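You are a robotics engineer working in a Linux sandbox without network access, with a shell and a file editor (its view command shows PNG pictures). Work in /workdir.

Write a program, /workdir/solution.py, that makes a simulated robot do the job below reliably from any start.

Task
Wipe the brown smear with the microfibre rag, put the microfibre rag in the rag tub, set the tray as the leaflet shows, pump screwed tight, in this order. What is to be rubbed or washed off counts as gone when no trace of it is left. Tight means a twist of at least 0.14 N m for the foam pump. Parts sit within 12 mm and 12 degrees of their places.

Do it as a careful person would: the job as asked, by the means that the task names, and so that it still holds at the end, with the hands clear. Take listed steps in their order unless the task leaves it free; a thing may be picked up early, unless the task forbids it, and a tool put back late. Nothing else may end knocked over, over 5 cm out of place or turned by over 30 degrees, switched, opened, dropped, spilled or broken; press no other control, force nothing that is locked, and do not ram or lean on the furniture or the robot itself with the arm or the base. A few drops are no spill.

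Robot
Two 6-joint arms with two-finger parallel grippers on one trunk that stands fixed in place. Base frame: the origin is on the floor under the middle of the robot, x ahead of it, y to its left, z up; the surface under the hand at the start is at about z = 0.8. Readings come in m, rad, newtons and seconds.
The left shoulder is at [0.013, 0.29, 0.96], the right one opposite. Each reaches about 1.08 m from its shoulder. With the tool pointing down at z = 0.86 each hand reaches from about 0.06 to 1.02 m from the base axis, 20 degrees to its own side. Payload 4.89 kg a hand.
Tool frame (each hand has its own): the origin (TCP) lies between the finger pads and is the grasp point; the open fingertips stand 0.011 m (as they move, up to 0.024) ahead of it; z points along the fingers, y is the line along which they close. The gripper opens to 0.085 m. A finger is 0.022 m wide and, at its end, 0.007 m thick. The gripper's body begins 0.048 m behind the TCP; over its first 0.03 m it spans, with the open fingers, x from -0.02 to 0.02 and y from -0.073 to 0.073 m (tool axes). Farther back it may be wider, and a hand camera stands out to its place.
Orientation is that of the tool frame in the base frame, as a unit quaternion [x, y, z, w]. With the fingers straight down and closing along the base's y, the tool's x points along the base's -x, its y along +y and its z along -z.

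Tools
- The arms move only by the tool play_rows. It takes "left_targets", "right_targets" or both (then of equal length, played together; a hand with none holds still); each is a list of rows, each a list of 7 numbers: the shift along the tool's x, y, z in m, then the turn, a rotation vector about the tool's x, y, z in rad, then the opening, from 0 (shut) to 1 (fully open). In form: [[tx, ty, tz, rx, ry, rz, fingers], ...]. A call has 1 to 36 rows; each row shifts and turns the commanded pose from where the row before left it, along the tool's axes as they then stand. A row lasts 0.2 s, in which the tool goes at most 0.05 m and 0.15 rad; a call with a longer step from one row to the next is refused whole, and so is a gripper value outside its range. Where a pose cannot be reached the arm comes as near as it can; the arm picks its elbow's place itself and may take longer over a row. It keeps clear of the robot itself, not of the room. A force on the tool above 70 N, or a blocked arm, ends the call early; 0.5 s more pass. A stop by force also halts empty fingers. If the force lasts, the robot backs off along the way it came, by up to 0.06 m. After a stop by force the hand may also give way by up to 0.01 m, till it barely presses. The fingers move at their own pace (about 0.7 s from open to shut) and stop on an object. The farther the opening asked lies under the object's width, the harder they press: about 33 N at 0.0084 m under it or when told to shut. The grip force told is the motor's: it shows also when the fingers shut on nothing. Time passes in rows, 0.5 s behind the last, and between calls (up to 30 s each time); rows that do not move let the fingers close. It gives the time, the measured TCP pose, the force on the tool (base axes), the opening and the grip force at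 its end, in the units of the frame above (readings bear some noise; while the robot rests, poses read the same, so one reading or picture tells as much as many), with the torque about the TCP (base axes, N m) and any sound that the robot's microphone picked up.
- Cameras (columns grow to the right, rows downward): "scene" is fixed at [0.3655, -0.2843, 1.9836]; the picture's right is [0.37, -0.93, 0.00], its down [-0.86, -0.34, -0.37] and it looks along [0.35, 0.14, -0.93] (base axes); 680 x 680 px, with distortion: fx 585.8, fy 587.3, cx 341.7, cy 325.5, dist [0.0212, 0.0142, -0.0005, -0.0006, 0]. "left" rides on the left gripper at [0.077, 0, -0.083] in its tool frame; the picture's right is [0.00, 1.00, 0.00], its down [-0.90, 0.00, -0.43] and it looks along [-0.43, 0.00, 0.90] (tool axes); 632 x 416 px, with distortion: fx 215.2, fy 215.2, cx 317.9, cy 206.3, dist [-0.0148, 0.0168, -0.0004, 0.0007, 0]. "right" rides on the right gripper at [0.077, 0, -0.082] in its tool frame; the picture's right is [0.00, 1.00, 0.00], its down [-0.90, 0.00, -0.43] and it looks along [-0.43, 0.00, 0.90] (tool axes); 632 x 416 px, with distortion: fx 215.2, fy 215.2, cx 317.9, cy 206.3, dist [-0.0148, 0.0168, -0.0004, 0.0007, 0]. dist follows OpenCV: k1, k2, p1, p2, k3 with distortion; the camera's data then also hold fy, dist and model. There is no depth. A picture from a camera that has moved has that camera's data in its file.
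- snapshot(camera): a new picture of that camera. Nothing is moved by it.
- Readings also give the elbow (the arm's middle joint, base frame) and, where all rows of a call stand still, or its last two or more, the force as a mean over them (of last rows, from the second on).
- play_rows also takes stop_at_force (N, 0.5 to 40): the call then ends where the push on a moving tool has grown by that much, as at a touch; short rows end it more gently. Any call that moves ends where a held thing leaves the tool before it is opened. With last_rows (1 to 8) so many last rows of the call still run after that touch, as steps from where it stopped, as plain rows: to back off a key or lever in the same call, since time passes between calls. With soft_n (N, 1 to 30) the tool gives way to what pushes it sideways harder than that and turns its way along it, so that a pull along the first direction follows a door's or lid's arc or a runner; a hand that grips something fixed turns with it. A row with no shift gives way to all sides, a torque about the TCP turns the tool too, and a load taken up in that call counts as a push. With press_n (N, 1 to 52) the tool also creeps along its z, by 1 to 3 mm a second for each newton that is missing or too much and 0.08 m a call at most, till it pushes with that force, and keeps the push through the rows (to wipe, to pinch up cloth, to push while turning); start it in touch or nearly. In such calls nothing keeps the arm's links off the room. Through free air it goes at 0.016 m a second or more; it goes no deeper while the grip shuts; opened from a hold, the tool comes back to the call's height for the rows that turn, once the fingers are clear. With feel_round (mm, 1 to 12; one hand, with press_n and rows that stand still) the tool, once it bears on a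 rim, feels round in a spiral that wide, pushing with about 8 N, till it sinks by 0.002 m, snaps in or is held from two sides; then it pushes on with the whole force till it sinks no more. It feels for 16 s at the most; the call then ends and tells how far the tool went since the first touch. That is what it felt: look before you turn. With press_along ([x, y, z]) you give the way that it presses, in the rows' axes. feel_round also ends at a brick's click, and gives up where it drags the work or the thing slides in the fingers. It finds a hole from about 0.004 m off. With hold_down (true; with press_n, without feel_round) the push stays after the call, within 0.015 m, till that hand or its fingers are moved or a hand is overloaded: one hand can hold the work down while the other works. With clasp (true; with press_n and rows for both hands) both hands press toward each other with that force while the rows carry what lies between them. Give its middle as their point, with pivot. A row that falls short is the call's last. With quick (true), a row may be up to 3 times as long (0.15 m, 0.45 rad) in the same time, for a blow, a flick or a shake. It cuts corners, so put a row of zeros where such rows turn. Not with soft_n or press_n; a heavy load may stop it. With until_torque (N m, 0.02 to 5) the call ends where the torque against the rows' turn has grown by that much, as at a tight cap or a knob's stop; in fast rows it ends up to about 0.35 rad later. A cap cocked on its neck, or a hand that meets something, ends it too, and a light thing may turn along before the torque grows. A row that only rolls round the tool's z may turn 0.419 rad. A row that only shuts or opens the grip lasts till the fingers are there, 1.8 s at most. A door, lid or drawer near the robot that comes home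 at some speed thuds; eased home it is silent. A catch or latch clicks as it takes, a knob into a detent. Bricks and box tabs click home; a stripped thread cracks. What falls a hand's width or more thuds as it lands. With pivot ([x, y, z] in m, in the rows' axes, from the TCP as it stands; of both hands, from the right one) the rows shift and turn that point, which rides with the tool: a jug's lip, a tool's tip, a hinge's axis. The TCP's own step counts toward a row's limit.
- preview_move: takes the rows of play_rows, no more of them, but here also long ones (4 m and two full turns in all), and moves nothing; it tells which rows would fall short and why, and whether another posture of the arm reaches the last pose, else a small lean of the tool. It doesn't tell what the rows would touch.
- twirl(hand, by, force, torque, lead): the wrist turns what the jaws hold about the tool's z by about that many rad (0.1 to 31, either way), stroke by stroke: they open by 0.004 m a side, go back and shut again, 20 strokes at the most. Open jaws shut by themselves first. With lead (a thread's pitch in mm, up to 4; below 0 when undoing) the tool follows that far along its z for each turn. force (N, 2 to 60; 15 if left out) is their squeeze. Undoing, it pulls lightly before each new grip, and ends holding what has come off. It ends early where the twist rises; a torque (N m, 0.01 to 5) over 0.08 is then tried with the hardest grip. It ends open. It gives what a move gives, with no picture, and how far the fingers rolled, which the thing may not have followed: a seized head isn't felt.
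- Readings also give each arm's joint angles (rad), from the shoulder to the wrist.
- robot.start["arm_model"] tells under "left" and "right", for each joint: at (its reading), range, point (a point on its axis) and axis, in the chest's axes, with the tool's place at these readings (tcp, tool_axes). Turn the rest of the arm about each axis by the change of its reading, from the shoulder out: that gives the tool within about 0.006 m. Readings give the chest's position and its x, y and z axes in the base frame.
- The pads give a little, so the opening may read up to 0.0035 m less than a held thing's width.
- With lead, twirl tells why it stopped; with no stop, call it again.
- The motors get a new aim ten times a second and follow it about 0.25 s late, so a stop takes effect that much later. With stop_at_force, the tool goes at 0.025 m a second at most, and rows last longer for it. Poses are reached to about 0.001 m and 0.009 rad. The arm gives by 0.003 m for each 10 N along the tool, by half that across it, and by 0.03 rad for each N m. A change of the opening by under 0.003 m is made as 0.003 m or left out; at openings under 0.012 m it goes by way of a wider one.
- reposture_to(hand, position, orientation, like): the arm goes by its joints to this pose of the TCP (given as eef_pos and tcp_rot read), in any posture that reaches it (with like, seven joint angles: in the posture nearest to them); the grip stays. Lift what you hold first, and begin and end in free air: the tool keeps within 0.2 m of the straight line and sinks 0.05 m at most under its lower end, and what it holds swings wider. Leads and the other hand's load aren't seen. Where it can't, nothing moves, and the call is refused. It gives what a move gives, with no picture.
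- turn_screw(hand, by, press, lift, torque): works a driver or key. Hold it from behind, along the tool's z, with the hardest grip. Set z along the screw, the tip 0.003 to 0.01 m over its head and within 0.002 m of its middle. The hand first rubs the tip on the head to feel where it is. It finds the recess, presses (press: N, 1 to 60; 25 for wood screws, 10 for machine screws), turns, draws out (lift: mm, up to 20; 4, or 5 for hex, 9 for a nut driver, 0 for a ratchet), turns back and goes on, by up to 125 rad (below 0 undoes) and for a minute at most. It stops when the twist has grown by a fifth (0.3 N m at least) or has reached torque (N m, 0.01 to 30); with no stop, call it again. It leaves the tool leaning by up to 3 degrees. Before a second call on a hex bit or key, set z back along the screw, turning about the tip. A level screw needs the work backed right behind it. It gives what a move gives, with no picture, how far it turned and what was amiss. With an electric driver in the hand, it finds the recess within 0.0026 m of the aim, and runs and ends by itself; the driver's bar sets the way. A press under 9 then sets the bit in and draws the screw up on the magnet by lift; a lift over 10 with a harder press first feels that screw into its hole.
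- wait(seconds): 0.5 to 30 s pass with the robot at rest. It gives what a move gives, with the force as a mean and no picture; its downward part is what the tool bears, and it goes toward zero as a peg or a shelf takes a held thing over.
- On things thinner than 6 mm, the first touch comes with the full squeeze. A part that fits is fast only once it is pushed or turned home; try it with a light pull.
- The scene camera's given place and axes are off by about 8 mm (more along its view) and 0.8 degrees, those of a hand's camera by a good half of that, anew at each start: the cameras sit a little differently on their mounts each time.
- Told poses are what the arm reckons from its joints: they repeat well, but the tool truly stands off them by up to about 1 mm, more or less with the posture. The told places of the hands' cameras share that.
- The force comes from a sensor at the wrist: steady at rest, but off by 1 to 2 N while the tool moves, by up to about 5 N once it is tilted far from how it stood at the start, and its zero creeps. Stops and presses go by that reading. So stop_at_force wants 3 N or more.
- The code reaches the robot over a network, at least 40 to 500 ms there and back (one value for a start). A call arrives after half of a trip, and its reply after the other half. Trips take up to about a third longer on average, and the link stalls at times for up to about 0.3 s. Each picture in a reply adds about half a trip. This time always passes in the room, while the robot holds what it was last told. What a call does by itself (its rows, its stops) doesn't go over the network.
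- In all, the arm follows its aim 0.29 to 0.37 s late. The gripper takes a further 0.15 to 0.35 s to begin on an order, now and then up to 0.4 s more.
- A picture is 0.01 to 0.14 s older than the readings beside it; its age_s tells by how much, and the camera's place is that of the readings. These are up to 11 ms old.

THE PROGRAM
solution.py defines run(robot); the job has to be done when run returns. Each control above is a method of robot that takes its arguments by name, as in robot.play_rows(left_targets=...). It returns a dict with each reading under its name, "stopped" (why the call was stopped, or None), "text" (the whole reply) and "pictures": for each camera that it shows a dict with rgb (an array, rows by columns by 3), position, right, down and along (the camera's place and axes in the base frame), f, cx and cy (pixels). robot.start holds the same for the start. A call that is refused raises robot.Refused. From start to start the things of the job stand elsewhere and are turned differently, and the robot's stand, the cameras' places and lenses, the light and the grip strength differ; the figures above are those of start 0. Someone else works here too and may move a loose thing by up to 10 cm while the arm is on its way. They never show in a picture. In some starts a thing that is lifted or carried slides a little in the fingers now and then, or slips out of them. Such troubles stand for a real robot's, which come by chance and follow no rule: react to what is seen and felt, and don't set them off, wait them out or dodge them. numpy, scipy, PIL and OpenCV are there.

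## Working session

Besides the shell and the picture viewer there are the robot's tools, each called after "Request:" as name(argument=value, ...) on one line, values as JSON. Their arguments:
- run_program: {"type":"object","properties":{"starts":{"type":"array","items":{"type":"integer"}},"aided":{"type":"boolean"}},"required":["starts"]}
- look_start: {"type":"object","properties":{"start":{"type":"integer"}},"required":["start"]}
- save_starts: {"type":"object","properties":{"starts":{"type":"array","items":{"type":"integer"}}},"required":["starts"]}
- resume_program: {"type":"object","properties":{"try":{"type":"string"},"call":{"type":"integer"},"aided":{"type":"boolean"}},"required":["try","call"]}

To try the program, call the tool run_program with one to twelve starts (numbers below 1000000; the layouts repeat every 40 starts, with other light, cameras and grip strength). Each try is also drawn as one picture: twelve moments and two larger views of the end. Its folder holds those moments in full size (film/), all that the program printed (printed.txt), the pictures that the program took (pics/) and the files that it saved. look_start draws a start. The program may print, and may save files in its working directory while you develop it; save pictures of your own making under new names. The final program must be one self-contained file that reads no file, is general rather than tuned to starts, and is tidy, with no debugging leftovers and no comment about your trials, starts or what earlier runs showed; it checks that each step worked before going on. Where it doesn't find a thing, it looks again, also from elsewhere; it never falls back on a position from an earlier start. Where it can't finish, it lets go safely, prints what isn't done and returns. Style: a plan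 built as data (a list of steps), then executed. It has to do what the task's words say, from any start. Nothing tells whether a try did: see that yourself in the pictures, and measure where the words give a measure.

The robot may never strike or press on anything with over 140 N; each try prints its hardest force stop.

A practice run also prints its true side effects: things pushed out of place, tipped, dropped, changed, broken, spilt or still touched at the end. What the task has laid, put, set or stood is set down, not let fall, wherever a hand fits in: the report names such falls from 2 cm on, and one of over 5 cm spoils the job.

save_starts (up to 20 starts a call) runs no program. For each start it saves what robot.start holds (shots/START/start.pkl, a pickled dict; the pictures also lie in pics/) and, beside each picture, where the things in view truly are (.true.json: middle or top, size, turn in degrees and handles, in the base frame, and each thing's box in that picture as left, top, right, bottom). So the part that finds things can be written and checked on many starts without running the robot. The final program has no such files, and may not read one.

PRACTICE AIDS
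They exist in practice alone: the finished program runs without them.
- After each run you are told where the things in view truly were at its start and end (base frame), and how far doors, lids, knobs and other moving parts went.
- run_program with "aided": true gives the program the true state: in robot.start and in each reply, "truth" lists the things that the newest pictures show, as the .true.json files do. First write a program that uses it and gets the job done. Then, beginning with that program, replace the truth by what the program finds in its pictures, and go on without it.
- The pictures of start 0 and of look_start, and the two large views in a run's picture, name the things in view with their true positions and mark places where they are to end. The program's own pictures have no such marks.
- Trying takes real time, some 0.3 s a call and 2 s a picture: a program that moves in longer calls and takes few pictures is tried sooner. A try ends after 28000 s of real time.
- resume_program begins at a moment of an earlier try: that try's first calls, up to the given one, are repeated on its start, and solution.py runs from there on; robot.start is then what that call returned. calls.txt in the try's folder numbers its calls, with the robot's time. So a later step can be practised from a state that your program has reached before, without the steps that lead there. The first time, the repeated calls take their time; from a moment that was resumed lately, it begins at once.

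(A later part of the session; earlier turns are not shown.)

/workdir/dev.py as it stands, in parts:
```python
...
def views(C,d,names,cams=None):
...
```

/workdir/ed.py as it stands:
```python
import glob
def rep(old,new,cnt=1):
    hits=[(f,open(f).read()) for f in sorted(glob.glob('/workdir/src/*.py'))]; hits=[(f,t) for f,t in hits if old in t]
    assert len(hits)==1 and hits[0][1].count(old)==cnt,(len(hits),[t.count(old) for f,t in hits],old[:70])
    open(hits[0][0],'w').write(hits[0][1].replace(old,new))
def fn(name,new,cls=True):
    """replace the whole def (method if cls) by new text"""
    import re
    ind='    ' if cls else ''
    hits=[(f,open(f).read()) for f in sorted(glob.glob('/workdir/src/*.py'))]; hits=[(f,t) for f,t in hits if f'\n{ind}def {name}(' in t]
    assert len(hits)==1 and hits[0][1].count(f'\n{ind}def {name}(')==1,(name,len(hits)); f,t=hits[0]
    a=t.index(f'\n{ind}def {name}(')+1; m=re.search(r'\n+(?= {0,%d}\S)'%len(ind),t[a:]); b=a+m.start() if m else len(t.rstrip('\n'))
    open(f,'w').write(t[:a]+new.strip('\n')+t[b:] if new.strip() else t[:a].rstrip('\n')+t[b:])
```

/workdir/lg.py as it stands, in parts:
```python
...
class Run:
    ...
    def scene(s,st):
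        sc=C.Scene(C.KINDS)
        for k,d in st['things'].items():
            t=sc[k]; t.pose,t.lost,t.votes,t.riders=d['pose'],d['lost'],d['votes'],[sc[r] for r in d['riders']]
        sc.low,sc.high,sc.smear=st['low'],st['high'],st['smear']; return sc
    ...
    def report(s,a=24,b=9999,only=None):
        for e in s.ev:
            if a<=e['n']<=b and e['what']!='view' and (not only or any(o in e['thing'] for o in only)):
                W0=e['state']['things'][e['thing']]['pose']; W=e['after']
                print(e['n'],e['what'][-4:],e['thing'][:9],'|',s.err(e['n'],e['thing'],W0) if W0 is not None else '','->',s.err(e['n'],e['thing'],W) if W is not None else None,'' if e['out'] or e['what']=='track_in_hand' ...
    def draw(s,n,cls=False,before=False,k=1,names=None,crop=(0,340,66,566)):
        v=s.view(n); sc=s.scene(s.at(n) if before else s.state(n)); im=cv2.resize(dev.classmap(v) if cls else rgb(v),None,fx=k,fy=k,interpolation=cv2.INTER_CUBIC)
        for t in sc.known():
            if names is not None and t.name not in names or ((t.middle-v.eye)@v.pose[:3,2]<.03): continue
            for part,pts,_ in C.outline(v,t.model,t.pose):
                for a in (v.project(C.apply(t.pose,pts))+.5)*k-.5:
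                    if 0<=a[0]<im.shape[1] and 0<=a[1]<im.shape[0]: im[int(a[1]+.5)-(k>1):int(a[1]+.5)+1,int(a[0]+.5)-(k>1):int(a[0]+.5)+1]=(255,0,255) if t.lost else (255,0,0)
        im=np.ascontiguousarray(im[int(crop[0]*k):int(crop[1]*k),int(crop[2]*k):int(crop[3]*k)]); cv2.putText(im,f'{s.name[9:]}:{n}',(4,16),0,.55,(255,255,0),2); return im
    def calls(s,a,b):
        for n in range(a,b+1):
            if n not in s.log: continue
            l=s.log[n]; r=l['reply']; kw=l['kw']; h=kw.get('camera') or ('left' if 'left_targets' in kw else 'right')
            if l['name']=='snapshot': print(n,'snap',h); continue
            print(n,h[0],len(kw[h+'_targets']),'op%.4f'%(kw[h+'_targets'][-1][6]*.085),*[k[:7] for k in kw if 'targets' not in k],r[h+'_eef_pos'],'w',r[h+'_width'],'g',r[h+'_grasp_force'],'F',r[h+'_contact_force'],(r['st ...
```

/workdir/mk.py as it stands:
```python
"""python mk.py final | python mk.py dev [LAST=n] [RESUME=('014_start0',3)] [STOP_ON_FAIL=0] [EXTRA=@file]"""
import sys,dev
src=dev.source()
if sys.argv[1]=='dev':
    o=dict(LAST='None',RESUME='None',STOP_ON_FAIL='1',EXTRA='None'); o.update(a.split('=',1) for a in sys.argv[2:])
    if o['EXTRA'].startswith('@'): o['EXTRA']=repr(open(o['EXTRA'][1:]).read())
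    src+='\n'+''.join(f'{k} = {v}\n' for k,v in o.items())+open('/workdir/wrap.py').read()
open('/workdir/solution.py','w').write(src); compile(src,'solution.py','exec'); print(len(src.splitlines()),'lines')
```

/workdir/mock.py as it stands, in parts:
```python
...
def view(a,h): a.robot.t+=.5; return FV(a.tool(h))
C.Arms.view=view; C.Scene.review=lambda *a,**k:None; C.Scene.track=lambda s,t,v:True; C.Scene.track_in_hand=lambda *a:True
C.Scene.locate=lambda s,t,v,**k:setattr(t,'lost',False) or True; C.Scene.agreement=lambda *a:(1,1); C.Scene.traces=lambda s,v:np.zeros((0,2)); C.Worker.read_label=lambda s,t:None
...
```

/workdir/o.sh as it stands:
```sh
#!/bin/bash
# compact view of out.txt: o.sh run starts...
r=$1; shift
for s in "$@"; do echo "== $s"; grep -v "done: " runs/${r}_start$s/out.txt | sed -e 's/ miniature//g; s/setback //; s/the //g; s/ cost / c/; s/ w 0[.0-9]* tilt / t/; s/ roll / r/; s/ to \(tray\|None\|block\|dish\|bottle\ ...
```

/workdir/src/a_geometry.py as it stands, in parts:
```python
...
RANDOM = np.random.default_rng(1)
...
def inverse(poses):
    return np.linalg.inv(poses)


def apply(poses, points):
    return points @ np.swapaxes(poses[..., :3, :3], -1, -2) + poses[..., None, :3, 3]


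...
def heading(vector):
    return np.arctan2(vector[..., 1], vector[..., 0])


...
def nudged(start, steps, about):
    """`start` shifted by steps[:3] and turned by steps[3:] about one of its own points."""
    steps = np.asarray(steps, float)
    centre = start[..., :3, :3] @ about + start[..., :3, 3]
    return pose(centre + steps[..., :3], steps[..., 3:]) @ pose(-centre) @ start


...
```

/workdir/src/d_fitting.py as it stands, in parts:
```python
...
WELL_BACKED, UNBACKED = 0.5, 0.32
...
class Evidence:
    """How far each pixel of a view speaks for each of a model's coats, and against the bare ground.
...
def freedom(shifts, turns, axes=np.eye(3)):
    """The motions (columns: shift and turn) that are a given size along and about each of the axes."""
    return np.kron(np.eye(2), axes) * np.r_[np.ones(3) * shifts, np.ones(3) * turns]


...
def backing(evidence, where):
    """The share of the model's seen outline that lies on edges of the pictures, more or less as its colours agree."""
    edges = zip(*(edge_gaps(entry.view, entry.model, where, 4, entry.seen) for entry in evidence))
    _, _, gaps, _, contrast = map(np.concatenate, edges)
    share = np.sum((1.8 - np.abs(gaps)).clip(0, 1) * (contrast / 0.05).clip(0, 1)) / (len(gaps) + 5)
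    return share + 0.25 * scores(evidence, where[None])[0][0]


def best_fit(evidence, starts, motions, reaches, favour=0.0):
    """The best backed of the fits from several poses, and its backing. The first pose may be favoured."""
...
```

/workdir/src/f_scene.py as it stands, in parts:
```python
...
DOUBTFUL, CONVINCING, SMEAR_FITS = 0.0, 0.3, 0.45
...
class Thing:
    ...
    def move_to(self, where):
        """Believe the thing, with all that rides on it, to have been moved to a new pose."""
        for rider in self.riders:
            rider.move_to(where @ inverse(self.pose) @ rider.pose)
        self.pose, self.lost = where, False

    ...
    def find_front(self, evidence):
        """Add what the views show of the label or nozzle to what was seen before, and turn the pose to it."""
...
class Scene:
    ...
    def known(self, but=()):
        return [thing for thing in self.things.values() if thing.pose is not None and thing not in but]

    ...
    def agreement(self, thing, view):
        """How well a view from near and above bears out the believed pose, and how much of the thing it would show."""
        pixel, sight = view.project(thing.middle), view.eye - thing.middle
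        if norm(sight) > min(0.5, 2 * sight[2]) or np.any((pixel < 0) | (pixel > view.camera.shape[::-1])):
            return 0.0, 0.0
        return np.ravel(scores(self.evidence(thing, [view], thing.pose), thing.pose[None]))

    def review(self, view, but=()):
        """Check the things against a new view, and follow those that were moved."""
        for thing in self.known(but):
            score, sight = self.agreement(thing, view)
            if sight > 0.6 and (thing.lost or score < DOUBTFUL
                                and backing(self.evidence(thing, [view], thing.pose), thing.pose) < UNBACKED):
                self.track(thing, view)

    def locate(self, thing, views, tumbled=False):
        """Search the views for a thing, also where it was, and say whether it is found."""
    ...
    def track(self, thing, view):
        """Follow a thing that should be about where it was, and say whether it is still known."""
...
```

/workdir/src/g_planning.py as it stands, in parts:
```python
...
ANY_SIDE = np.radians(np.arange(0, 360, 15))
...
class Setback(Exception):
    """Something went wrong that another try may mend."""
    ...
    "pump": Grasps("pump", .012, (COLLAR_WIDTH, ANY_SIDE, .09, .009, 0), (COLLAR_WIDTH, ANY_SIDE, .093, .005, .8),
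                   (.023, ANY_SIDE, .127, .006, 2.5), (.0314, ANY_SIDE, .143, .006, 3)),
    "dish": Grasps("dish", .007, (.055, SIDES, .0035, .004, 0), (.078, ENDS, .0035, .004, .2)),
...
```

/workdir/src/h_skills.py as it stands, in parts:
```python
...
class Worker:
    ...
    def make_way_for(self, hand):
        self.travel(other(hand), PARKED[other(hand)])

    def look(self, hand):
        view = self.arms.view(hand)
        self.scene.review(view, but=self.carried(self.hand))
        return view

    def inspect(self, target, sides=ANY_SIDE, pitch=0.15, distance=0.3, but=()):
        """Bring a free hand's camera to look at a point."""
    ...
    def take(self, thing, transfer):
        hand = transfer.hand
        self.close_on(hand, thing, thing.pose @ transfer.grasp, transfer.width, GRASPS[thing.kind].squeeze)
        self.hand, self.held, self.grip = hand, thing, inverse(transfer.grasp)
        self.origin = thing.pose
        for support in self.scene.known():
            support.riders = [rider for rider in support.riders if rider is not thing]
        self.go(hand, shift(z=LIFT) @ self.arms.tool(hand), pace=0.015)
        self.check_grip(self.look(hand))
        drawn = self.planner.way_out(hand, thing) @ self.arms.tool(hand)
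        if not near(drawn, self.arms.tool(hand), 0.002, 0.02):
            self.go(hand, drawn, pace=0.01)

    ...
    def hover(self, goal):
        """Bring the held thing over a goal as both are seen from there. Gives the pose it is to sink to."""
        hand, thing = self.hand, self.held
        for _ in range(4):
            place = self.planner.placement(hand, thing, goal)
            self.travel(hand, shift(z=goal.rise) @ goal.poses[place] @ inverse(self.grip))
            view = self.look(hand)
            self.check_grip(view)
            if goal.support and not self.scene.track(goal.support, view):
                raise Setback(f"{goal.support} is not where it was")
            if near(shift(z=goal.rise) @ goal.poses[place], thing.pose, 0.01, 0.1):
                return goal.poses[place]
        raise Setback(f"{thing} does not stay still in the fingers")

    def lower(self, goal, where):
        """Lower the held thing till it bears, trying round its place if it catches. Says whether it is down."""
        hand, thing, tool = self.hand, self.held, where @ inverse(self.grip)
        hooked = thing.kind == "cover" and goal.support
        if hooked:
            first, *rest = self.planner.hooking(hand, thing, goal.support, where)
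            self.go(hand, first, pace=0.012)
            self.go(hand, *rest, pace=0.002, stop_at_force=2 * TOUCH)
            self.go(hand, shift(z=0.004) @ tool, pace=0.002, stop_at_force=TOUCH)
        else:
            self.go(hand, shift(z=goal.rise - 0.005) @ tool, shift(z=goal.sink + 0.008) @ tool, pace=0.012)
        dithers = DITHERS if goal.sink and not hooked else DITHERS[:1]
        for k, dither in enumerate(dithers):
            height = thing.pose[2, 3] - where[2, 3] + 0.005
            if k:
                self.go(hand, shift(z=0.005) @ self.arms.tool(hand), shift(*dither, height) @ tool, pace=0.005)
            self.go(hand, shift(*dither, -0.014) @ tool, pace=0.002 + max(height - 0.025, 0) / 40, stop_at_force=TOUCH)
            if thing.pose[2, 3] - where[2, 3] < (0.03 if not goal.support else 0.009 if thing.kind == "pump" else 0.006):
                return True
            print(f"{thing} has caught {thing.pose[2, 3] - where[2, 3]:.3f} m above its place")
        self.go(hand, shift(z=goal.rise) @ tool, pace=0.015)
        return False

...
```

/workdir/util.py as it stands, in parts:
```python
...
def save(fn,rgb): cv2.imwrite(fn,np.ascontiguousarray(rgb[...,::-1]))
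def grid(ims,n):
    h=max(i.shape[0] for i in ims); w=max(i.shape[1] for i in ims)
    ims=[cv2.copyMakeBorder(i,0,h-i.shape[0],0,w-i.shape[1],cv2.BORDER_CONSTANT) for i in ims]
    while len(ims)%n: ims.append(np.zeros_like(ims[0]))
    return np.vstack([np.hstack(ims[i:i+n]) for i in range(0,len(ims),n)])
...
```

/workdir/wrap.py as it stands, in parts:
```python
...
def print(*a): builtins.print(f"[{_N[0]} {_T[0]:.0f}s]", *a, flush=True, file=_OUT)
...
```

View /workdir/v/a.png

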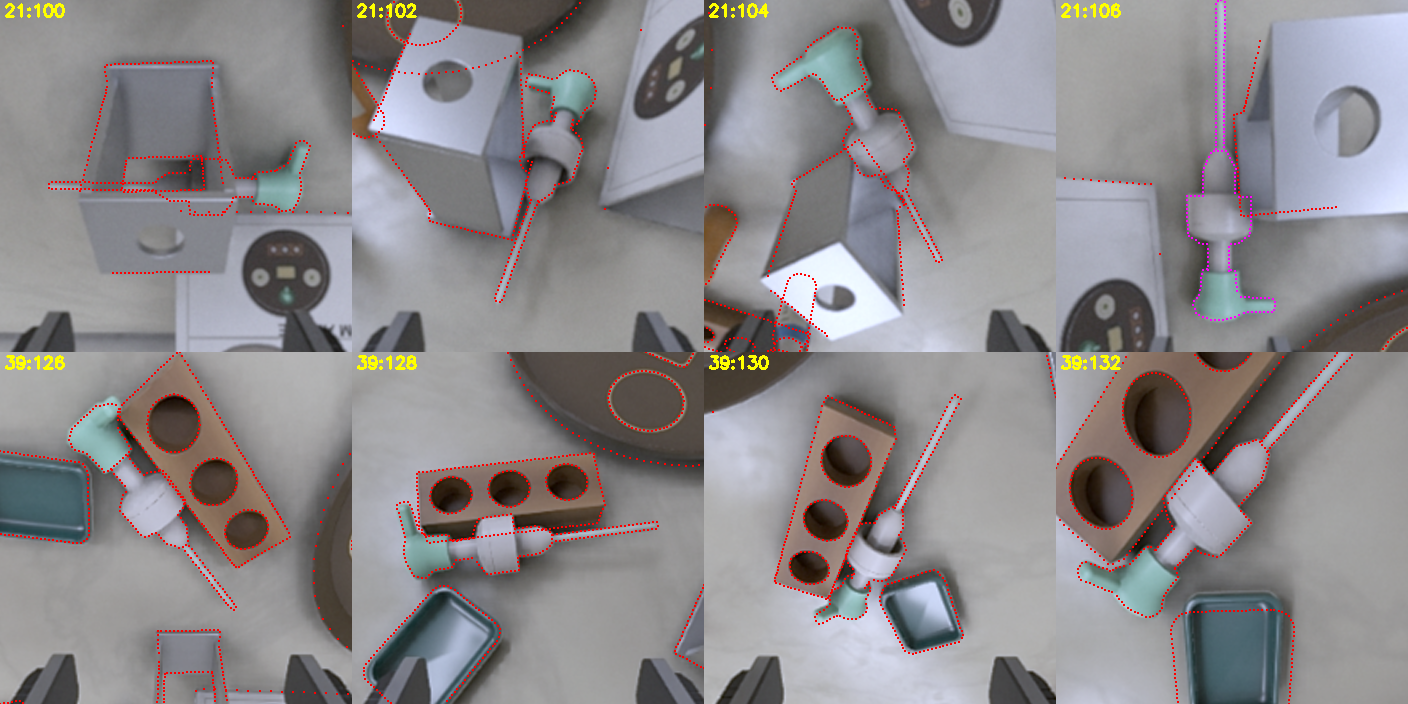

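```bash
cd /workdir; export OMP_NUM_THREADS=1; cat > e1.py <<'E'
from ed import *
fn('review','''
    def review(self, view, but=()):
        """Check the things of the job against a new view, and follow those that were moved."""
        for thing in self.known([*but, self["stand"], self["leaflet"]]):
            score, sight = self.agreement(thing, view)
            if sight > 0.6 and (thing.lost or score < DOUBTFUL
                                and backing(self.evidence(thing, [view], thing.pose), thing.pose) < UNBACKED):
                self.track(thing, view)
''')
fn('track_in_hand','''
    def track_in_hand(self, thing, views):
        """Measure how a held thing sits. It is only taken to have slid or turned where that fits clearly better.

        The first view is that of the hand which holds it.
        """
        evidence, tool, reaches = [Evidence(view, thing.model) for view in views], views[0].tool, (6, 4, 3, 2)
        where, backed = best_fit(evidence, [thing.pose], freedom([0.0015, 0.0015, 0], 0), reaches)
        slides = RANDOM.normal(size=(24, 6)) @ freedom([0.006, 0, 0.006], [0, 0.15, 0], tool[:3, :3]).T
        slides *= np.linspace(0, 1.5, len(slides))[:, None]
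        starts = nudged(thing.pose, slides, apply(inverse(thing.pose), tool[None, :3, 3])[0])
        askew = 0.005 if len(views) == 1 else 0.02
        play = freedom([0.002, 0.0006, 0.002], [askew, 0.03, askew], tool[:3, :3])
        slid, better = best_fit(evidence, starts, play, reaches, 0.2)
        if max(backed, better) > UNBACKED:
            thing.move_to(slid if better > backed + 0.07 * (thing.kind != "pump") else where)
            thing.find_front(evidence)
''')
fn('check_grip','''
    def check_grip(self, *views):
        """Measure how the held thing sits in the fingers."""
        self.scene.track_in_hand(self.held, views)
        self.grip = inverse(views[0].tool) @ self.held.pose

    def side_view(self):
        """A view of the held thing by the other hand's camera, from about where the fingers point."""
        tool = self.arms.tool(self.hand)
        sides = heading(np.multiply.outer([-1, 1], tool[:3, 1]) + tool[:3, 2])
        view = self.inspect(self.held.middle, sides, 1.0, 0.2, [self.held])
        self.make_way_for(self.hand)
        return view
''')
rep('''            view = self.look(hand)
            self.check_grip(view)
            if goal.support and not self.scene.track(goal.support, view):
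                raise Setback(f"{goal.support} is not where it was")
''','''            views = [self.look(hand)]
            if goal.support and thing.kind == "pump":
                views.append(self.side_view())
            self.check_grip(*views)
            if goal.support and not all([self.scene.track(goal.support, view) for view in views]):
                raise Setback(f"{goal.support} is not where it was")
''')
rep('''< (0.03 if not goal.support else 0.009 if thing.kind == "pump" else 0.006):''','''< (0.006 if goal.sink else 0.012 if goal.support else 0.03):''')
rep('''(.023, ANY_SIDE, .127, .006, 2.5), (.0314, ANY_SIDE, .143, .006, 3)),''','''(.025, ANY_SIDE, .127, .006, 2.5), (.0314, ANY_SIDE, .143, .006, 3), (.0044, ANY_SIDE, .042, .004, 4)),''')
E
python e1.py; grep -n "def track_in_hand" -A3 mock.py; python mock.py '[12,21,22,39,0,5,32]' v | cut -c1-700
```

```text
12 587s cpu 16 ease 0.3 right gla:l c0.1 t0 aside; right cov:l c0.1 t0 aside; bottle:r c0.2 t0; bottle@0.08; pump:r c1.4 t34; dish:r c0.8 t10; soap:r c1.0 t10; right gla:l c0.2 t0; left glas:l c0.1 t0; right cov:l c0.3 t0; left cove:l c0.3 t0; block:r c0.2 t0; orange mi:r c0.6 t10; blue mini:r c0.2 t0; pink mini:r c0.3 t0
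21 611s cpu 18 ease 0.6 left cove:l c0.2 t0 aside; drag tub [0.02 0.03]; drag tub [-0.02 -0.03]; bottle:r c0.2 t0; bottle@0.08; pump:r c5.4 t12; pump w0.025 c5.4 t12 out[ 0. -0.]; dish:r c0.9 t10; soap:r c1.1 t10; right gla:r c0.1 t0; left glas:l c0.2 t0; right cov:l c0.5 t10; left cove:l c0.3 t0; block:r c0.2 t0; orange mi:r c0.1 t0; blue mini:r c0.1 t0; pink mini:r c0.2 t0
22 610s cpu 24 ease 0.3 left glas:l c0.1 t0 aside; right cov:l c0.1 t0 aside; bottle:r c0.2 t0; bottle@0.08; pump:r c5.3 t36; pump w0.0314 c5.3 t36 out[-0.09  0.08]; dish:r c1.2 t20; soap:r c1.0 t10; right gla:l c0.2 t0; left glas:l c0.1 t0; right cov:r c0.4 t0; left cove:l c0.4 t0; block:l c0.2 t0; orange mi:r c0.2 t0; blue mini:r c0.4 t0; pink mini:r c0.2 t0
39 651s cpu 22 ease -0.1 right cov:l c0.2 t0 aside; left cove:l c0.2 t0 aside; bottle:r c0.3 t0; bottle@0.08; pump:r c7.8 t33 aside; pump w0.0366 c7.8 t33 out[0. 0.]; pump:r c2.1 t43; dish:r c0.8 t10; soap:r c1.9 t40; right gla:l c0.5 t10; left glas:l c0.1 t0; right cov:r c0.4 t0; left cove:l c0.3 t0; block:r c0.2 t0; orange mi:r c0.2 t0; blue mini:r c1.6 t10; pink mini:r c0.2 t0
0 641s cpu 18 ease 0.1 right cov:l c0.3 t0 aside; left cove:l c0.2 t0 aside; bottle:r c0.6 t10; bottle@0.08; pump:r c1.7 t48; dish:r c0.8 t10; soap:r c1.1 t10; right gla:l c0.9 t20; left glas:l c1.3 t30; right cov:l c0.9 t20; left cove:l c0.3 t0; block:r c0.2 t0; orange mi:r c1.4 t30; blue mini:r c0.3 t0; pink mini:r c0.2 t0
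5 621s cpu 20 ease 0.4 right cov:l c0.2 t0 aside; left cove:l c0.2 t0 aside; bottle:r c0.7 t10; bottle@0.08; pump:r c1.7 t48; dish:r c0.8 t10; soap:r c1.2 t10; right gla:l c0.2 t0; left glas:l c0.2 t0; right cov:l c0.3 t0; left cove:l c0.3 t0; block:r c0.2 t0; orange mi:r c0.2 t0; blue mini:r c0.2 t0; pink mini:r c0.3 t0
32 674s cpu 21 ease -0.1 right gla:l c0.1 t0 aside; right cov:l c0.2 t0 aside; bottle:r c0.4 t0; bottle@0.04; pump:r c3.2 t36; pump w0.0366 c3.2 t36 out[0. 0.]; bottle:r c2.4 t40; bottle@0.08; dish:r c0.8 t10; soap:r c2.4 t10 aside; soap:r c1.0 t10; right gla:l c0.6 t10; left glas:l c0.5 t10; right cov:l c0.8 t20; left cove:l c0.9 t20; block:r c0.2 t0; orange mi:r c0.2 t0; blue mini:r c1.0 t20; pink mini:r c0.2 t0
```

```bash
cd /workdir; export OMP_NUM_THREADS=1; grep -n "side_view\|\.0044" src/*.py; python mk.py dev STOP_ON_FAIL=1 LAST=9; ls runs | tail -3
```

```text
src/g_planning.py:44:                   (.025, ANY_SIDE, .127, .006, 2.5), (.0314, ANY_SIDE, .143, .006, 3), (.0044, ANY_SIDE, .042, .004, 4)),
src/h_skills.py:139:    def side_view(self):
src/h_skills.py:155:                views.append(self.side_view())
2243 lines
022_start32
022_start39
022_start6
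```

Request:
run_program(starts=[12,21,22,39], aided=true)

```text
start 12: the program ran to its end; ended at 465 s after 188 calls; force stops 0; side effects: none; picture: runs/023_start12/film.png
truly, at the start (base frame, m): microfibre rag middle [0.632, -0.044, 0.807], its own corners [[0.528, -0.004, 0.805], [0.524, -0.016, 0.808], [0.721, 0.012, 0.807], [0.726, 0.014, 0.805]], 53% lying open; brown smear middle [0.578, 0.235, 0.8], turned -90.0 degrees; tub top [0.61, 0.461, 0.804], turned -119.0 degrees; guest tray middle [0.636, -0.044, 0.812], turned -91.0 degrees; foam wash bottle middle [0.65, -0.387, 0.862], turned -172.0 degrees; miniature block middle [0.453, -0.318, 0.812], turned 78.0 degrees; body lotion miniature middle [0.957, -0.354, 0.841], turned -127.0 degrees; mouth rinse miniature middle [0.862, -0.436, 0.841], turned -89.0 degrees; face gel miniature middle [0.388, -0.451, 0.841], turned 54.0 degrees; tooth glass middle [0.701, 0.214, 0.843], turned -3.0 degrees; glass cover middle [0.583, 0.203, 0.808], turned -132.0 degrees; tooth glass middle [0.896, 0.255, 0.843], turned 163.0 degrees; glass cover middle [0.81, 0.307, 0.808], turned -69.0 degrees; china dish middle [0.648, -0.526, 0.808], turned -118.0 degrees; guest soap middle [0.614, -0.264, 0.811], turned -148.0 degrees; foam pump middle [0.792, -0.252, 0.893], turned 27.0 degrees
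truly, at the end (base frame, m): microfibre rag middle [0.606, 0.463, 0.814], its own corners [[0.596, 0.417, 0.805], [0.608, 0.412, 0.805], [0.528, 0.483, 0.805], [0.548, 0.458, 0.805]], 33% lying open; tub top [0.61, 0.461, 0.804], turned -119.0 degrees; guest tray middle [0.637, -0.044, 0.812], turned -91.0 degrees; foam wash bottle middle [0.72, -0.044, 0.866], turned -88.0 degrees; miniature block middle [0.453, -0.318, 0.812], turned 78.0 degrees; body lotion miniature middle [0.957, -0.354, 0.841], turned -127.0 degrees; mouth rinse miniature middle [0.874, -0.407, 0.814], turned -22.0 degrees; face gel miniature middle [0.388, -0.451, 0.841], turned 54.0 degrees; tooth glass middle [0.75, 0.198, 0.843], turned -7.0 degrees; glass cover middle [0.414, 0.102, 0.808], turned -153.0 degrees; tooth glass middle [0.896, 0.255, 0.843], turned 163.0 degrees; glass cover middle [0.81, 0.307, 0.808], turned -69.0 degrees; china dish middle [0.648, -0.526, 0.808], turned -118.0 degrees; guest soap middle [0.614, -0.264, 0.811], turned -148.0 degrees; foam pump middle [0.712, -0.044, 0.904], turned -93.0 degrees; tray leaflet middle [0.949, -0.048, 0.933], turned -93.0 degrees

start 21: the program ran to its end; ended at 460 s after 182 calls; force stops 0; side effects: none; picture: runs/023_start21/film.png
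truly, at the start (base frame, m): microfibre rag middle [0.659, -0.11, 0.807], its own corners [[0.553, -0.074, 0.805], [0.55, -0.087, 0.808], [0.745, -0.051, 0.807], [0.75, -0.049, 0.805]], 53% lying open; brown smear middle [0.578, 0.185, 0.8], turned -90.0 degrees; tub top [0.552, 0.368, 0.804], turned -124.0 degrees; guest tray middle [0.663, -0.11, 0.812], turned -89.0 degrees; foam wash bottle middle [0.789, -0.526, 0.862], turned -12.0 degrees; miniature block middle [0.59, -0.418, 0.812], turned -62.0 degrees; body lotion miniature middle [0.674, -0.305, 0.841], turned -48.0 degrees; mouth rinse miniature middle [0.682, -0.396, 0.841], turned -161.0 degrees; face gel miniature middle [0.562, -0.318, 0.841], turned 178.0 degrees; tooth glass middle [0.729, 0.117, 0.843], turned -40.0 degrees; glass cover middle [0.852, 0.166, 0.808], turned -73.0 degrees; tooth glass middle [0.765, 0.259, 0.843], turned 57.0 degrees; glass cover middle [0.539, 0.141, 0.808], turned -137.0 degrees; china dish middle [0.568, -0.58, 0.808], turned 161.0 degrees; guest soap middle [0.371, -0.436, 0.811], turned -176.0 degrees; foam pump middle [0.807, -0.329, 0.819], turned 135.0 degrees
truly, at the end (base frame, m): microfibre rag middle [0.548, 0.356, 0.814], its own corners [[0.525, 0.313, 0.805], [0.545, 0.307, 0.805], [0.47, 0.373, 0.807], [0.472, 0.367, 0.805]], 36% lying open; tub top [0.556, 0.372, 0.804], turned -123.0 degrees; guest tray middle [0.663, -0.111, 0.812], turned -89.0 degrees; foam wash bottle middle [0.747, -0.109, 0.866], turned -94.0 degrees; miniature block middle [0.59, -0.418, 0.812], turned -62.0 degrees; body lotion miniature middle [0.674, -0.305, 0.841], turned -48.0 degrees; mouth rinse miniature middle [0.682, -0.396, 0.841], turned -161.0 degrees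; face gel miniature middle [0.562, -0.318, 0.841], turned 178.0 degrees; tooth glass middle [0.729, 0.117, 0.843], turned -40.0 degrees; glass cover middle [0.852, 0.166, 0.808], turned -73.0 degrees; tooth glass middle [0.765, 0.259, 0.843], turned 57.0 degrees; glass cover middle [0.438, 0.03, 0.808], turned -131.0 degrees; china dish middle [0.568, -0.58, 0.808], turned 161.0 degrees; guest soap middle [0.371, -0.436, 0.811], turned -176.0 degrees; foam pump middle [0.739, -0.109, 0.904], turned -90.0 degrees; tray leaflet middle [0.952, -0.119, 0.933], turned -90.0 degrees

start 22: the program ran to its end; ended at 555 s after 222 calls; force stops 0; side effects: none; picture: runs/023_start22/film.png
truly, at the start (base frame, m): microfibre rag middle [0.699, -0.033, 0.807], its own corners [[0.59, -0.006, 0.805], [0.588, -0.019, 0.808], [0.78, 0.035, 0.807], [0.784, 0.037, 0.805]], 53% lying open; brown smear middle [0.678, 0.235, 0.8], turned -90.0 degrees; tub top [0.655, 0.451, 0.804], turned -78.0 degrees; guest tray middle [0.703, -0.032, 0.812], turned -84.0 degrees; foam wash bottle middle [0.838, -0.454, 0.862], turned -27.0 degrees; miniature block middle [0.437, -0.219, 0.812], turned -49.0 degrees; body lotion miniature middle [0.747, -0.405, 0.841], turned -20.0 degrees; mouth rinse miniature middle [0.777, -0.543, 0.841], turned 10.0 degrees; face gel miniature middle [0.603, -0.256, 0.841], turned -36.0 degrees; tooth glass middle [0.832, 0.27, 0.843], turned -125.0 degrees; glass cover middle [0.653, 0.212, 0.808], turned -17.0 degrees; tooth glass middle [0.652, 0.299, 0.843], turned -62.0 degrees; glass cover middle [0.914, 0.267, 0.808], turned 180.0 degrees; china dish middle [1.01, -0.427, 0.808], turned 96.0 degrees; guest soap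 middle [0.561, -0.371, 0.811], turned -143.0 degrees; foam pump middle [0.81, -0.318, 0.835], turned 46.0 degrees
truly, at the end (base frame, m): microfibre rag middle [0.657, 0.446, 0.818], its own corners [[0.682, 0.406, 0.805], [0.738, 0.415, 0.806], [0.607, 0.383, 0.807], [0.608, 0.39, 0.807]], 28% lying open; tub top [0.655, 0.451, 0.804], turned -78.0 degrees; guest tray middle [0.704, -0.033, 0.812], turned -84.0 degrees; foam wash bottle middle [0.787, -0.024, 0.866], turned -82.0 degrees; miniature block middle [0.437, -0.219, 0.812], turned -49.0 degrees; body lotion miniature middle [0.747, -0.405, 0.841], turned -20.0 degrees; mouth rinse miniature middle [0.777, -0.543, 0.841], turned 10.0 degrees; face gel miniature middle [0.603, -0.256, 0.841], turned -36.0 degrees; tooth glass middle [0.832, 0.27, 0.843], turned -125.0 degrees; glass cover middle [0.511, 0.15, 0.808], turned -38.0 degrees; tooth glass middle [0.511, 0.27, 0.843], turned -84.0 degrees; glass cover middle [0.914, 0.267, 0.808], turned 180.0 degrees; china dish middle [1.011, -0.429, 0.808], turned 97.0 degrees; guest soap middle [0.561, -0.371, 0.811], turned -143.0 degrees; foam pump middle [0.78, -0.026, 0.904], turned -75.0 degrees; tray leaflet middle [1.027, -0.11, 0.933], turned -84.0 degrees

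start 39: the program ran to its end; ended at 452 s after 185 calls; force stops 0; side effects: none; picture: runs/023_start39/film.png
truly, at the start (base frame, m): microfibre rag middle [0.721, -0.097, 0.807], its own corners [[0.616, -0.056, 0.805], [0.613, -0.068, 0.808], [0.81, -0.04, 0.807], [0.814, -0.039, 0.805]], 53% lying open; brown smear middle [0.678, 0.185, 0.8], turned -90.0 degrees; tub top [0.877, 0.381, 0.804], turned -86.0 degrees; guest tray middle [0.725, -0.097, 0.812], turned -91.0 degrees; foam wash bottle middle [0.824, -0.463, 0.862], turned 101.0 degrees; miniature block middle [0.695, -0.324, 0.812], turned -143.0 degrees; body lotion miniature middle [0.805, -0.632, 0.841], turned 148.0 degrees; mouth rinse miniature middle [0.989, -0.405, 0.841], turned -24.0 degrees; face gel miniature middle [0.501, -0.337, 0.841], turned -30.0 degrees; tooth glass middle [0.887, 0.232, 0.843], turned 173.0 degrees; glass cover middle [0.622, 0.142, 0.808], turned -108.0 degrees; tooth glass middle [0.82, 0.109, 0.843], turned 174.0 degrees; glass cover middle [0.77, 0.226, 0.808], turned -104.0 degrees; china dish middle [0.71, -0.443, 0.808], turned -97.0 degrees; guest soap middle [0.989, -0.537, 0.811], turned -163.0 degrees; foam pump middle [0.724, -0.349, 0.826], turned 125.0 degrees
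truly, at the end (base frame, m): microfibre rag middle [0.871, 0.388, 0.817], its own corners [[0.782, 0.396, 0.806], [0.783, 0.377, 0.806], [0.866, 0.447, 0.805], [0.87, 0.435, 0.805]], 32% lying open; tub top [0.877, 0.381, 0.804], turned -86.0 degrees; guest tray middle [0.725, -0.097, 0.812], turned -91.0 degrees; foam wash bottle middle [0.812, -0.099, 0.866], turned -92.0 degrees; miniature block middle [0.694, -0.324, 0.812], turned -143.0 degrees; body lotion miniature middle [0.805, -0.632, 0.841], turned 148.0 degrees; mouth rinse miniature middle [0.989, -0.405, 0.841], turned -24.0 degrees; face gel miniature middle [0.501, -0.337, 0.841], turned -30.0 degrees; tooth glass middle [0.887, 0.232, 0.843], turned 173.0 degrees; tooth glass middle [0.82, 0.109, 0.843], turned 174.0 degrees; china dish middle [0.71, -0.443, 0.808], turned -97.0 degrees; guest soap middle [0.989, -0.537, 0.811], turned -163.0 degrees; foam pump middle [0.805, -0.099, 0.904], turned -90.0 degrees; tray leaflet middle [1.041, -0.119, 0.933], turned -93.0 degrees; pump stand middle [0.873, -0.335, 0.851], turned -90.0 degrees
```

```bash
cd /workdir; export OMP_NUM_THREADS=1; ./o.sh 023 12 21 22 39; cat > t17.py <<'E'
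from lg import *
for s in (12,21,22,39):
    R=Run(f'023_start{s}'); print('==',s); R.report(95,999,only=['pump','blue','bottle'])
E
python t17.py
```

```text
== 12
[27] take right glass left c0.14 t0 r-0.2>None; [42] take left cover left c0.15 t0 r-0.0>None; [87] take bottle right c0.08 t0 r-0.8>tray; [107] take pump right c1.77 t37 r-1.2>bottle; [116] (put pump in bottle): left hand did not get where it should (None); [123] pump is 0.151 m from where it was; [132] take pump right c4.77 t29 r-0.3>bottle; [185] pump is tight after 9.5 rad, under a twist of 0.27 N m; [188] NOT DONE [] real 594 cpu 74
== 21
[26] take left cover right c0.19 t0 r-1.1>None; [87] take bottle right c0.13 t0 r0.1>tray; [107] take pump right c5.77 t13 r-1.4>bottle; [119] pump has caught 0.011 m above its place; [179] pump is tight after 9.5 rad, under a twist of 0.78 N m; [182] NOT DONE [] real 570 cpu 58
== 22
[27] take left glass left c0.13 t0 r-0.1>None; [41] take right cover left c0.14 t0 r0.3>None; [87] take bottle right c0.11 t0 r0.5>tray; [93] STOPPED stopped in row 7 (right hand): held thing left tool; commanded pose is now measured one; [93] (stand bottle on tray): bottle has slipped out of fingers; [101] take bottle right c2.72 t10 r2.4>None; [116] take bottle right c2.19 t61 r-0.6>tray; [133] take bottle right c0.05 t0 r1.1>tray; [153] take pump right c5.27 t36 r0.9>bottle; [219] pump is tight after 9.4 rad, under a twist of 0.26 N m; [222] NOT DONE [] real 647 cpu 80
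== 39
[26] take right cover left c0.25 t0 r-0.2>None; [40] take left cover left c0.16 t0 r0.1>None; [87] take bottle right c0.15 t0 r0.9>tray; [107] take pump right c7.84 t38 r-1.0>None; [121] take pump right c2.11 t43 r-1.3>bottle; [182] pump is tight after 9.5 rad, under a twist of 0.31 N m; [185] NOT DONE [] real 575 cpu 58
== 12
99 rack bottle | -1.3,0.2,0.5 4d -> -1.2,0.6,0.5 4d 
101 rack pump | -1.2,-5.6,-0.7 10d lean9/0 -> -1.2,-5.6,-0.7 10d lean9/0 LOST
103 rack pump | -1.2,-5.6,-0.7 10d lean9/0 -> -1.2,-5.6,-0.7 10d lean9/0 LOST
105 rack pump | -1.2,-5.6,-0.7 10d lean9/0 -> -1.2,-5.6,-0.7 10d lean9/0 LOST
105 cate pump | -1.2,-5.6,-0.7 10d lean9/0 -> -0.3,-2.1,0.6 7d lean7/0 
107 rack pump | -0.3,-2.1,0.6 7d lean7/0 -> -0.0,-2.0,0.6 7d lean7/0 
112 hand pump | -0.1,-1.7,0.3 7d lean7/0 -> -0.4,-1.1,3.3 7d lean6/0 
118 hand pump | -0.3,-1.6,3.5 7d lean6/0 -> -0.4,-1.5,4.1 6d lean6/0 
123 rack pump | -81.0,-115.9,66.0 97d lean7/93 -> -3.0,-0.0,0.6 169d lean78/93 LOST
123 rack pump | -3.0,-0.0,0.6 169d lean78/93 -> -3.0,-0.0,0.6 169d lean78/93 LOST
126 rack pump | -3.0,-0.0,0.6 169d lean78/93 -> -3.0,-0.0,0.6 169d lean78/93 LOST
126 rack blue mini | -12.6,-29.0,27.0 86d -> -12.6,-29.0,27.0 86d LOST
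128 rack pump | -3.0,-0.0,0.6 169d lean78/93 -> -3.0,-0.0,0.6 169d lean78/93 LOST
128 rack blue mini | -12.6,-29.0,27.0 86d -> -12.6,-29.0,27.0 86d LOST
130 rack pump | -3.0,-0.0,0.6 169d lean78/93 -> -3.0,-0.0,0.6 169d lean78/93 LOST
130 rack blue mini | -12.6,-29.0,27.0 86d -> -12.6,-29.0,27.0 86d LOST
130 cate pump | -3.0,-0.0,0.6 169d lean78/93 -> 0.8,0.9,2.5 170d lean93/93 
132 rack blue mini | -12.6,-29.0,27.0 86d -> -12.6,-29.0,27.0 86d LOST
132 rack pump | 0.8,0.9,2.5 170d lean93/93 -> 0.8,0.7,2.2 168d lean93/93 
137 rack blue mini | -12.6,-29.0,27.0 86d -> -12.6,-29.0,27.0 86d LOST
137 hand pump | 1.2,0.4,0.4 168d lean93/93 -> -0.6,-0.1,0.4 164d lean92/93 
142 hand pump | 1.0,-1.6,0.8 6d -> 0.1,-0.4,1.1 5d lean2/0 
142 rack bottle | -1.2,0.6,0.5 4d -> -1.7,1.2,0.5 4d 
142 rack bottle | -1.7,1.2,0.5 4d -> -1.5,0.6,0.5 4d 
147 rack pump | 2.7,-0.6,-2.5 4d -> 0.2,0.3,-2.5 2d 
149 rack bottle | 1.5,-0.4,0.5 4d -> 0.5,1.4,0.5 4d 
154 rack pump | 0.2,0.3,-2.5 2d -> 0.8,1.7,-2.5 0d 
162 rack pump | 1.1,0.8,-2.3 0d -> 2.2,-0.0,-2.3 2d 
== 21
99 rack bottle | 0.5,0.7,0.5 3d -> 0.1,-0.8,0.5 3d 
101 rack pump | -0.8,0.2,1.2 41d lean94/93 -> -0.8,0.2,1.2 41d lean94/93 LOST
103 rack pump | -0.8,0.2,1.2 41d lean94/93 -> -0.8,0.2,1.2 41d lean94/93 LOST
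105 cate pump | -0.8,0.2,1.2 41d lean94/93 -> -0.5,0.4,1.7 41d lean93/93 
107 rack pump | -0.5,0.4,1.7 41d lean93/93 -> -0.1,-0.1,1.7 41d lean93/93 
112 hand pump | 1.0,-1.2,1.0 27d lean93/93 -> 0.5,-0.8,1.7 27d lean92/93 
117 hand pump | -1.1,0.9,-0.6 8d -> -2.0,0.9,0.1 8d 
117 rack bottle | 0.1,-0.8,0.5 3d -> 0.1,-0.8,0.5 3d 
117 rack bottle | 0.1,-0.8,0.5 3d -> -1.8,-0.6,0.5 3d 
124 rack pump | -1.9,1.1,-2.5 8d -> -2.7,2.0,-2.5 10d 
127 rack bottle | -1.8,0.4,0.5 3d -> -2.4,-0.9,0.5 3d 
132 rack pump | -2.7,1.0,-2.5 10d -> -2.7,1.0,-2.5 10d 
140 rack pump | -0.2,2.5,-2.4 10d -> 0.8,0.9,-2.4 0d 
148 rack pump | 0.6,1.2,-2.3 1d -> 1.0,0.8,-2.3 1d 
== 22
95 rack bottle | -203.4,-95.8,36.5 18d -> -203.4,-95.8,36.5 18d LOST
97 rack bottle | -203.4,-95.8,36.5 18d -> -203.4,-95.8,36.5 18d LOST
99 rack bottle | -203.4,-95.8,36.5 18d -> -203.4,-95.8,36.5 18d LOST
99 cate bottle | -203.4,-95.8,36.5 18d -> 0.0,-1.4,1.2 90d lean90/0 
101 rack bottle | 0.0,-1.4,1.2 90d lean90/0 -> 0.0,-1.0,1.2 90d lean90/0 
106 hand bottle | -0.6,-1.7,0.3 90d lean90/0 -> 0.1,-1.5,0.3 90d lean90/0 
109 hand bottle | 0.9,-1.0,0.6 90d lean90/0 -> 0.5,-1.0,-0.7 91d lean91/0 
114 rack bottle | 0.0,-1.0,1.2 90d lean90/0 -> 0.4,-0.7,1.2 90d lean90/0 
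116 rack bottle | 0.4,-0.7,1.2 90d lean90/0 -> 0.4,-1.1,1.2 90d lean90/0 
121 hand bottle | 1.0,-0.7,1.6 90d lean90/0 -> 0.9,0.6,1.6 90d lean90/0 
123 hand bottle | -1.0,-0.8,1.4 13d -> -0.8,-0.8,1.4 11d 
128 rack bottle | -0.1,-1.6,0.5 11d -> 0.6,-0.9,0.5 11d 
130 rack bottle | 0.6,-0.9,0.5 11d -> 0.4,-0.5,0.5 3d 
131 rack bottle | 0.4,-0.5,0.5 3d -> 0.4,-0.3,0.5 3d 
133 rack bottle | 0.4,-0.3,0.5 3d -> 1.0,-1.5,0.5 3d 
138 hand bottle | 1.2,-1.3,-0.6 3d -> 0.8,-1.4,-0.6 3d 
140 hand bottle | -0.2,-1.4,-0.7 3d -> -0.2,-1.2,-0.7 3d 
145 rack bottle | 0.3,-0.3,0.5 3d -> 0.8,-1.4,0.5 3d 
147 rack pump | 4.3,2.0,-8.2 168d lean94/99 -> 4.3,2.0,-8.2 168d lean94/99 LOST
151 rack pump | 4.3,2.0,-8.2 168d lean94/99 -> 4.3,2.0,-8.2 168d lean94/99 LOST
151 cate pump | 4.3,2.0,-8.2 168d lean94/99 -> 5.1,2.6,-7.1 167d lean96/99 
153 rack pump | 5.1,2.6,-7.1 167d lean96/99 -> 5.0,1.8,-7.1 167d lean96/99 
158 hand pump | 3.8,3.0,-7.2 167d lean96/99 -> 3.8,3.0,-7.2 167d lean96/99 
164 hand pump | 4.4,7.7,-0.1 140d -> -1.9,1.2,-2.3 4d lean1/0 
164 rack bottle | 0.8,-1.4,0.5 3d -> 0.4,0.4,0.5 3d 
164 rack bottle | 0.4,0.4,0.5 3d -> -0.4,0.0,0.5 3d 
169 hand pump | -2.4,1.2,-3.2 4d -> -2.2,-0.4,-2.6 3d lean2/0 
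169 rack bottle | -0.4,0.0,0.5 3d -> -0.4,1.2,0.5 3d 
169 rack bottle | -0.4,1.2,0.5 3d -> -1.2,0.4,0.5 3d 
174 rack pump | -1.5,-0.5,-2.5 2d -> -0.8,1.5,-2.5 2d 
177 rack bottle | -1.2,-0.6,0.5 3d -> -1.4,-1.5,0.5 1d 
182 rack pump | 0.2,1.5,-2.5 1d -> 1.1,1.4,-2.5 1d 
190 rack pump | -1.9,0.3,-2.5 2d -> 1.2,-0.6,-2.5 2d 
== 39
99 rack bottle | -1.6,1.2,0.5 0d -> -1.3,1.3,0.5 0d 
101 rack pump | 2.2,-0.7,-0.7 177d lean92/93 -> 2.2,-0.7,-0.7 177d lean92/93 LOST
103 rack pump | 2.2,-0.7,-0.7 177d lean92/93 -> 2.2,-0.7,-0.7 177d lean92/93 LOST
105 rack pump | 2.2,-0.7,-0.7 177d lean92/93 -> 2.2,-0.7,-0.7 177d lean92/93 LOST
105 cate pump | 2.2,-0.7,-0.7 177d lean92/93 -> 0.7,0.2,1.0 177d lean92/93 
107 rack pump | 0.7,0.2,1.0 177d lean92/93 -> 0.4,0.2,1.0 177d lean92/93 
112 hand pump | 0.4,-0.1,1.3 177d lean92/93 -> 1.1,-0.0,2.0 178d lean92/93 
114 hand pump | -0.9,0.1,1.9 178d lean93/94 -> -0.8,0.4,1.4 178d lean93/94 
119 rack pump | 1.9,1.0,2.9 180d lean93/93 -> -1.1,1.3,2.9 180d lean93/93 
121 rack pump | -1.1,1.3,2.9 180d lean93/93 -> -1.9,3.1,2.3 176d lean93/93 
126 hand pump | -1.3,3.8,2.0 175d lean93/93 -> -1.2,-0.7,1.5 167d lean93/93 
131 hand pump | -1.9,1.2,1.3 6d -> -0.7,-0.1,1.3 5d 
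131 rack bottle | -1.3,1.3,0.5 0d -> -1.2,1.4,0.5 0d 
131 rack bottle | -1.2,1.4,0.5 0d -> -1.1,-1.3,0.5 0d 
136 rack pump | -2.9,-1.8,-2.5 4d -> -0.1,-1.7,-2.5 4d 
139 rack bottle | -2.1,-2.3,0.5 0d -> -0.7,-0.6,0.5 0d 
144 rack pump | -0.1,-1.7,-2.5 4d -> 0.9,1.2,-2.5 2d 
152 rack pump | -2.0,0.5,-2.2 2d -> 0.2,0.7,-2.2 0d 
```

```bash
cd /workdir; export OMP_NUM_THREADS=1; cat > t17.py <<'E'
from lg import *
R=Run('023_start12'); R.calls(112,124)
for n in (114,115,116):
    l=R.log[n]; print(n,l['reply']['text'][:700] if 'text' in l['reply'] else '')
ims=[R.draw(n,before=True,crop=(0,416,0,632)) for n in (107,112,114,118,123) if R.log[n]['name']=='snapshot']
R=Run('023_start21'); R.calls(112,124); ims+=[R.draw(n,before=True,crop=(0,416,0,632)) for n in range(113,118) if R.log[n]['name']=='snapshot']
save('v/a.png',grid(ims[:6],2))
E
python t17.py
```

```text
112 snap right
113 r 13 op0.0246 [0.7523, -0.1231, 0.9646] w 0.0367 g 43.4 F [1.3, -1.8, 0.7] 
114 r 8 op0.0246 [0.721, -0.0382, 1.0667] w 0.0367 g 43.5 F [0.9, -1.2, 0.5] 
115 snap right
116 l 26 op0.0500 [0.5199, 0.0568, 1.0778] w 0.0496 g 0.1 F [0.6, 2.1, 0.8] 
117 r 15 op0.0246 [0.8248, -0.5763, 0.9337] w 0.0367 g 44.0 F [0.9, -1.5, 0.6] 
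118 snap right
119 r 3 op0.0246 [0.8237, -0.5763, 0.9186] w 0.0367 g 43.8 F [1.3, -1.9, 0.4] 
120 r 12 op0.0246 stop_at [0.8236, -0.5762, 0.9139] w 0.0367 g 43.2 F [2.0, -2.0, 1.7] stopped in row 5 (right hand): the force on the tool changed by as muc
121 r 1 op0.0627 [0.8237, -0.5761, 0.914] w 0.0628 g 0.0 F [1.7, -1.4, 1.8] 
122 r 4 op0.0627 [0.8389, -0.5274, 0.9818] w 0.0628 g 0.1 F [1.5, -2.2, 1.0] 
123 snap right
124 l 19 op0.0500 [0.3301, 0.2494, 1.1198] w 0.0496 g 0.0 F [-0.2, -0.3, 0.3] 
114 time: 276.7
left_eef_pos: [0.33, 0.2493, 1.1208]
left_tcp_rot: [-0.001, 1.0, 0.0, -0.001]
left_contact_force: [-0.1, 0.1, 0.0]
left_ft_torque: [0.0, -0.03, -0.02]
left_width: 0.0496
left_grasp_force: 0.1
left_joint angles: [0.131, -0.492, 0.0, 1.99, 1.496, 1.571, 0.133]
left_elbow: [-0.1399, 0.4391, 1.3351]
right_eef_pos: [0.721, -0.0382, 1.0667]
right_tcp_rot: [0.76, -0.595, 0.204, 0.164]
right_contact_force: [0.9, -1.2, 0.5]
right_ft_torque: [0.22, 0.08, -0.03]
right_width: 0.0367
right_grasp_force: 43.5
right_joint angles: [0.503, 0.806, 0.0, 0.668, 1.319, 2.079, -1.271]
right_elbow: [0.3261, -0.266, 1.2541]
right joints allow a turn about the tool's z of: [4.189, -1.745]
chest position: 
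115 taken
116 time: 281.8
left_eef_pos: [0.5199, 0.0568, 1.0778]
left_tcp_rot: [0.775, 0.356, 0.474, -0.219]
left_contact_force: [0.6, 2.1, 0.8]
left_ft_torque: [-0.24, 0.16, -0.07]
left_width: 0.0496
left_grasp_force: 0.1
left_joint angles: [0.806, 0.344, 0.0, 1.63, 1.78, 2.66, -1.356]
left_elbow: [0.154, 0.312, 1.36]
left hand out of reach, approached as far as the arm can: row 19 (row 19: the arm would meet the other arm; short by 0.026 m and 0.105 rad)
right_eef_pos: [0.7211, -0.0384, 1.0669]
right_tcp_rot: [0.76, -0.595, 0.204, 0.164]
right_contact_force: [1.0, -1.3, 0.3]
right_ft_torque: [0.16, 0.11, -0.06]
right_width: 0.0367
right_grasp_force: 43.8
right_joint angles: [0.503, 0.806, 0.0, 0.67, 1.3
112 snap right
113 r 27 op0.0130 [0.7324, -0.1059, 1.0966] w 0.0279 g 31.6 F [2.3, -1.8, -3.0] 
114 snap right
115 l 12 op0.0300 [0.7789, 0.0081, 1.0645] w 0.0296 g 0.0 F [1.6, -0.8, 1.0] 
116 snap left
117 l 12 op0.0300 [0.3284, 0.2476, 1.114] w 0.0296 g 0.1 F [0.7, 0.1, 0.0] 
118 r 3 op0.0130 [0.7294, -0.1063, 1.0791] w 0.0279 g 31.1 F [1.9, -1.2, -2.8] 
119 r 30 op0.0130 stop_at [0.7294, -0.1069, 0.978] w 0.0279 g 32.1 F [2.4, -0.5, -1.7] stopped in row 27 (right hand): the force on the tool changed by as mu
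120 r 3 op0.0130 [0.7317, -0.1062, 0.9833] w 0.0279 g 32.0 F [2.5, -1.5, -3.0] 
121 r 16 op0.0130 stop_at [0.7316, -0.1063, 0.9687] w 0.0279 g 32.0 F [2.2, -0.5, -1.9] stopped in row 10 (right hand): the force on the tool changed by as mu
122 r 1 op0.0539 [0.732, -0.1066, 0.9687] w 0.0544 g 0.1 F [1.9, -1.1, -2.8] 
123 r 4 op0.0539 [0.6512, -0.0867, 0.9838] w 0.0544 g 0.1 F [2.0, -1.5, -2.4] 
124 snap right
```

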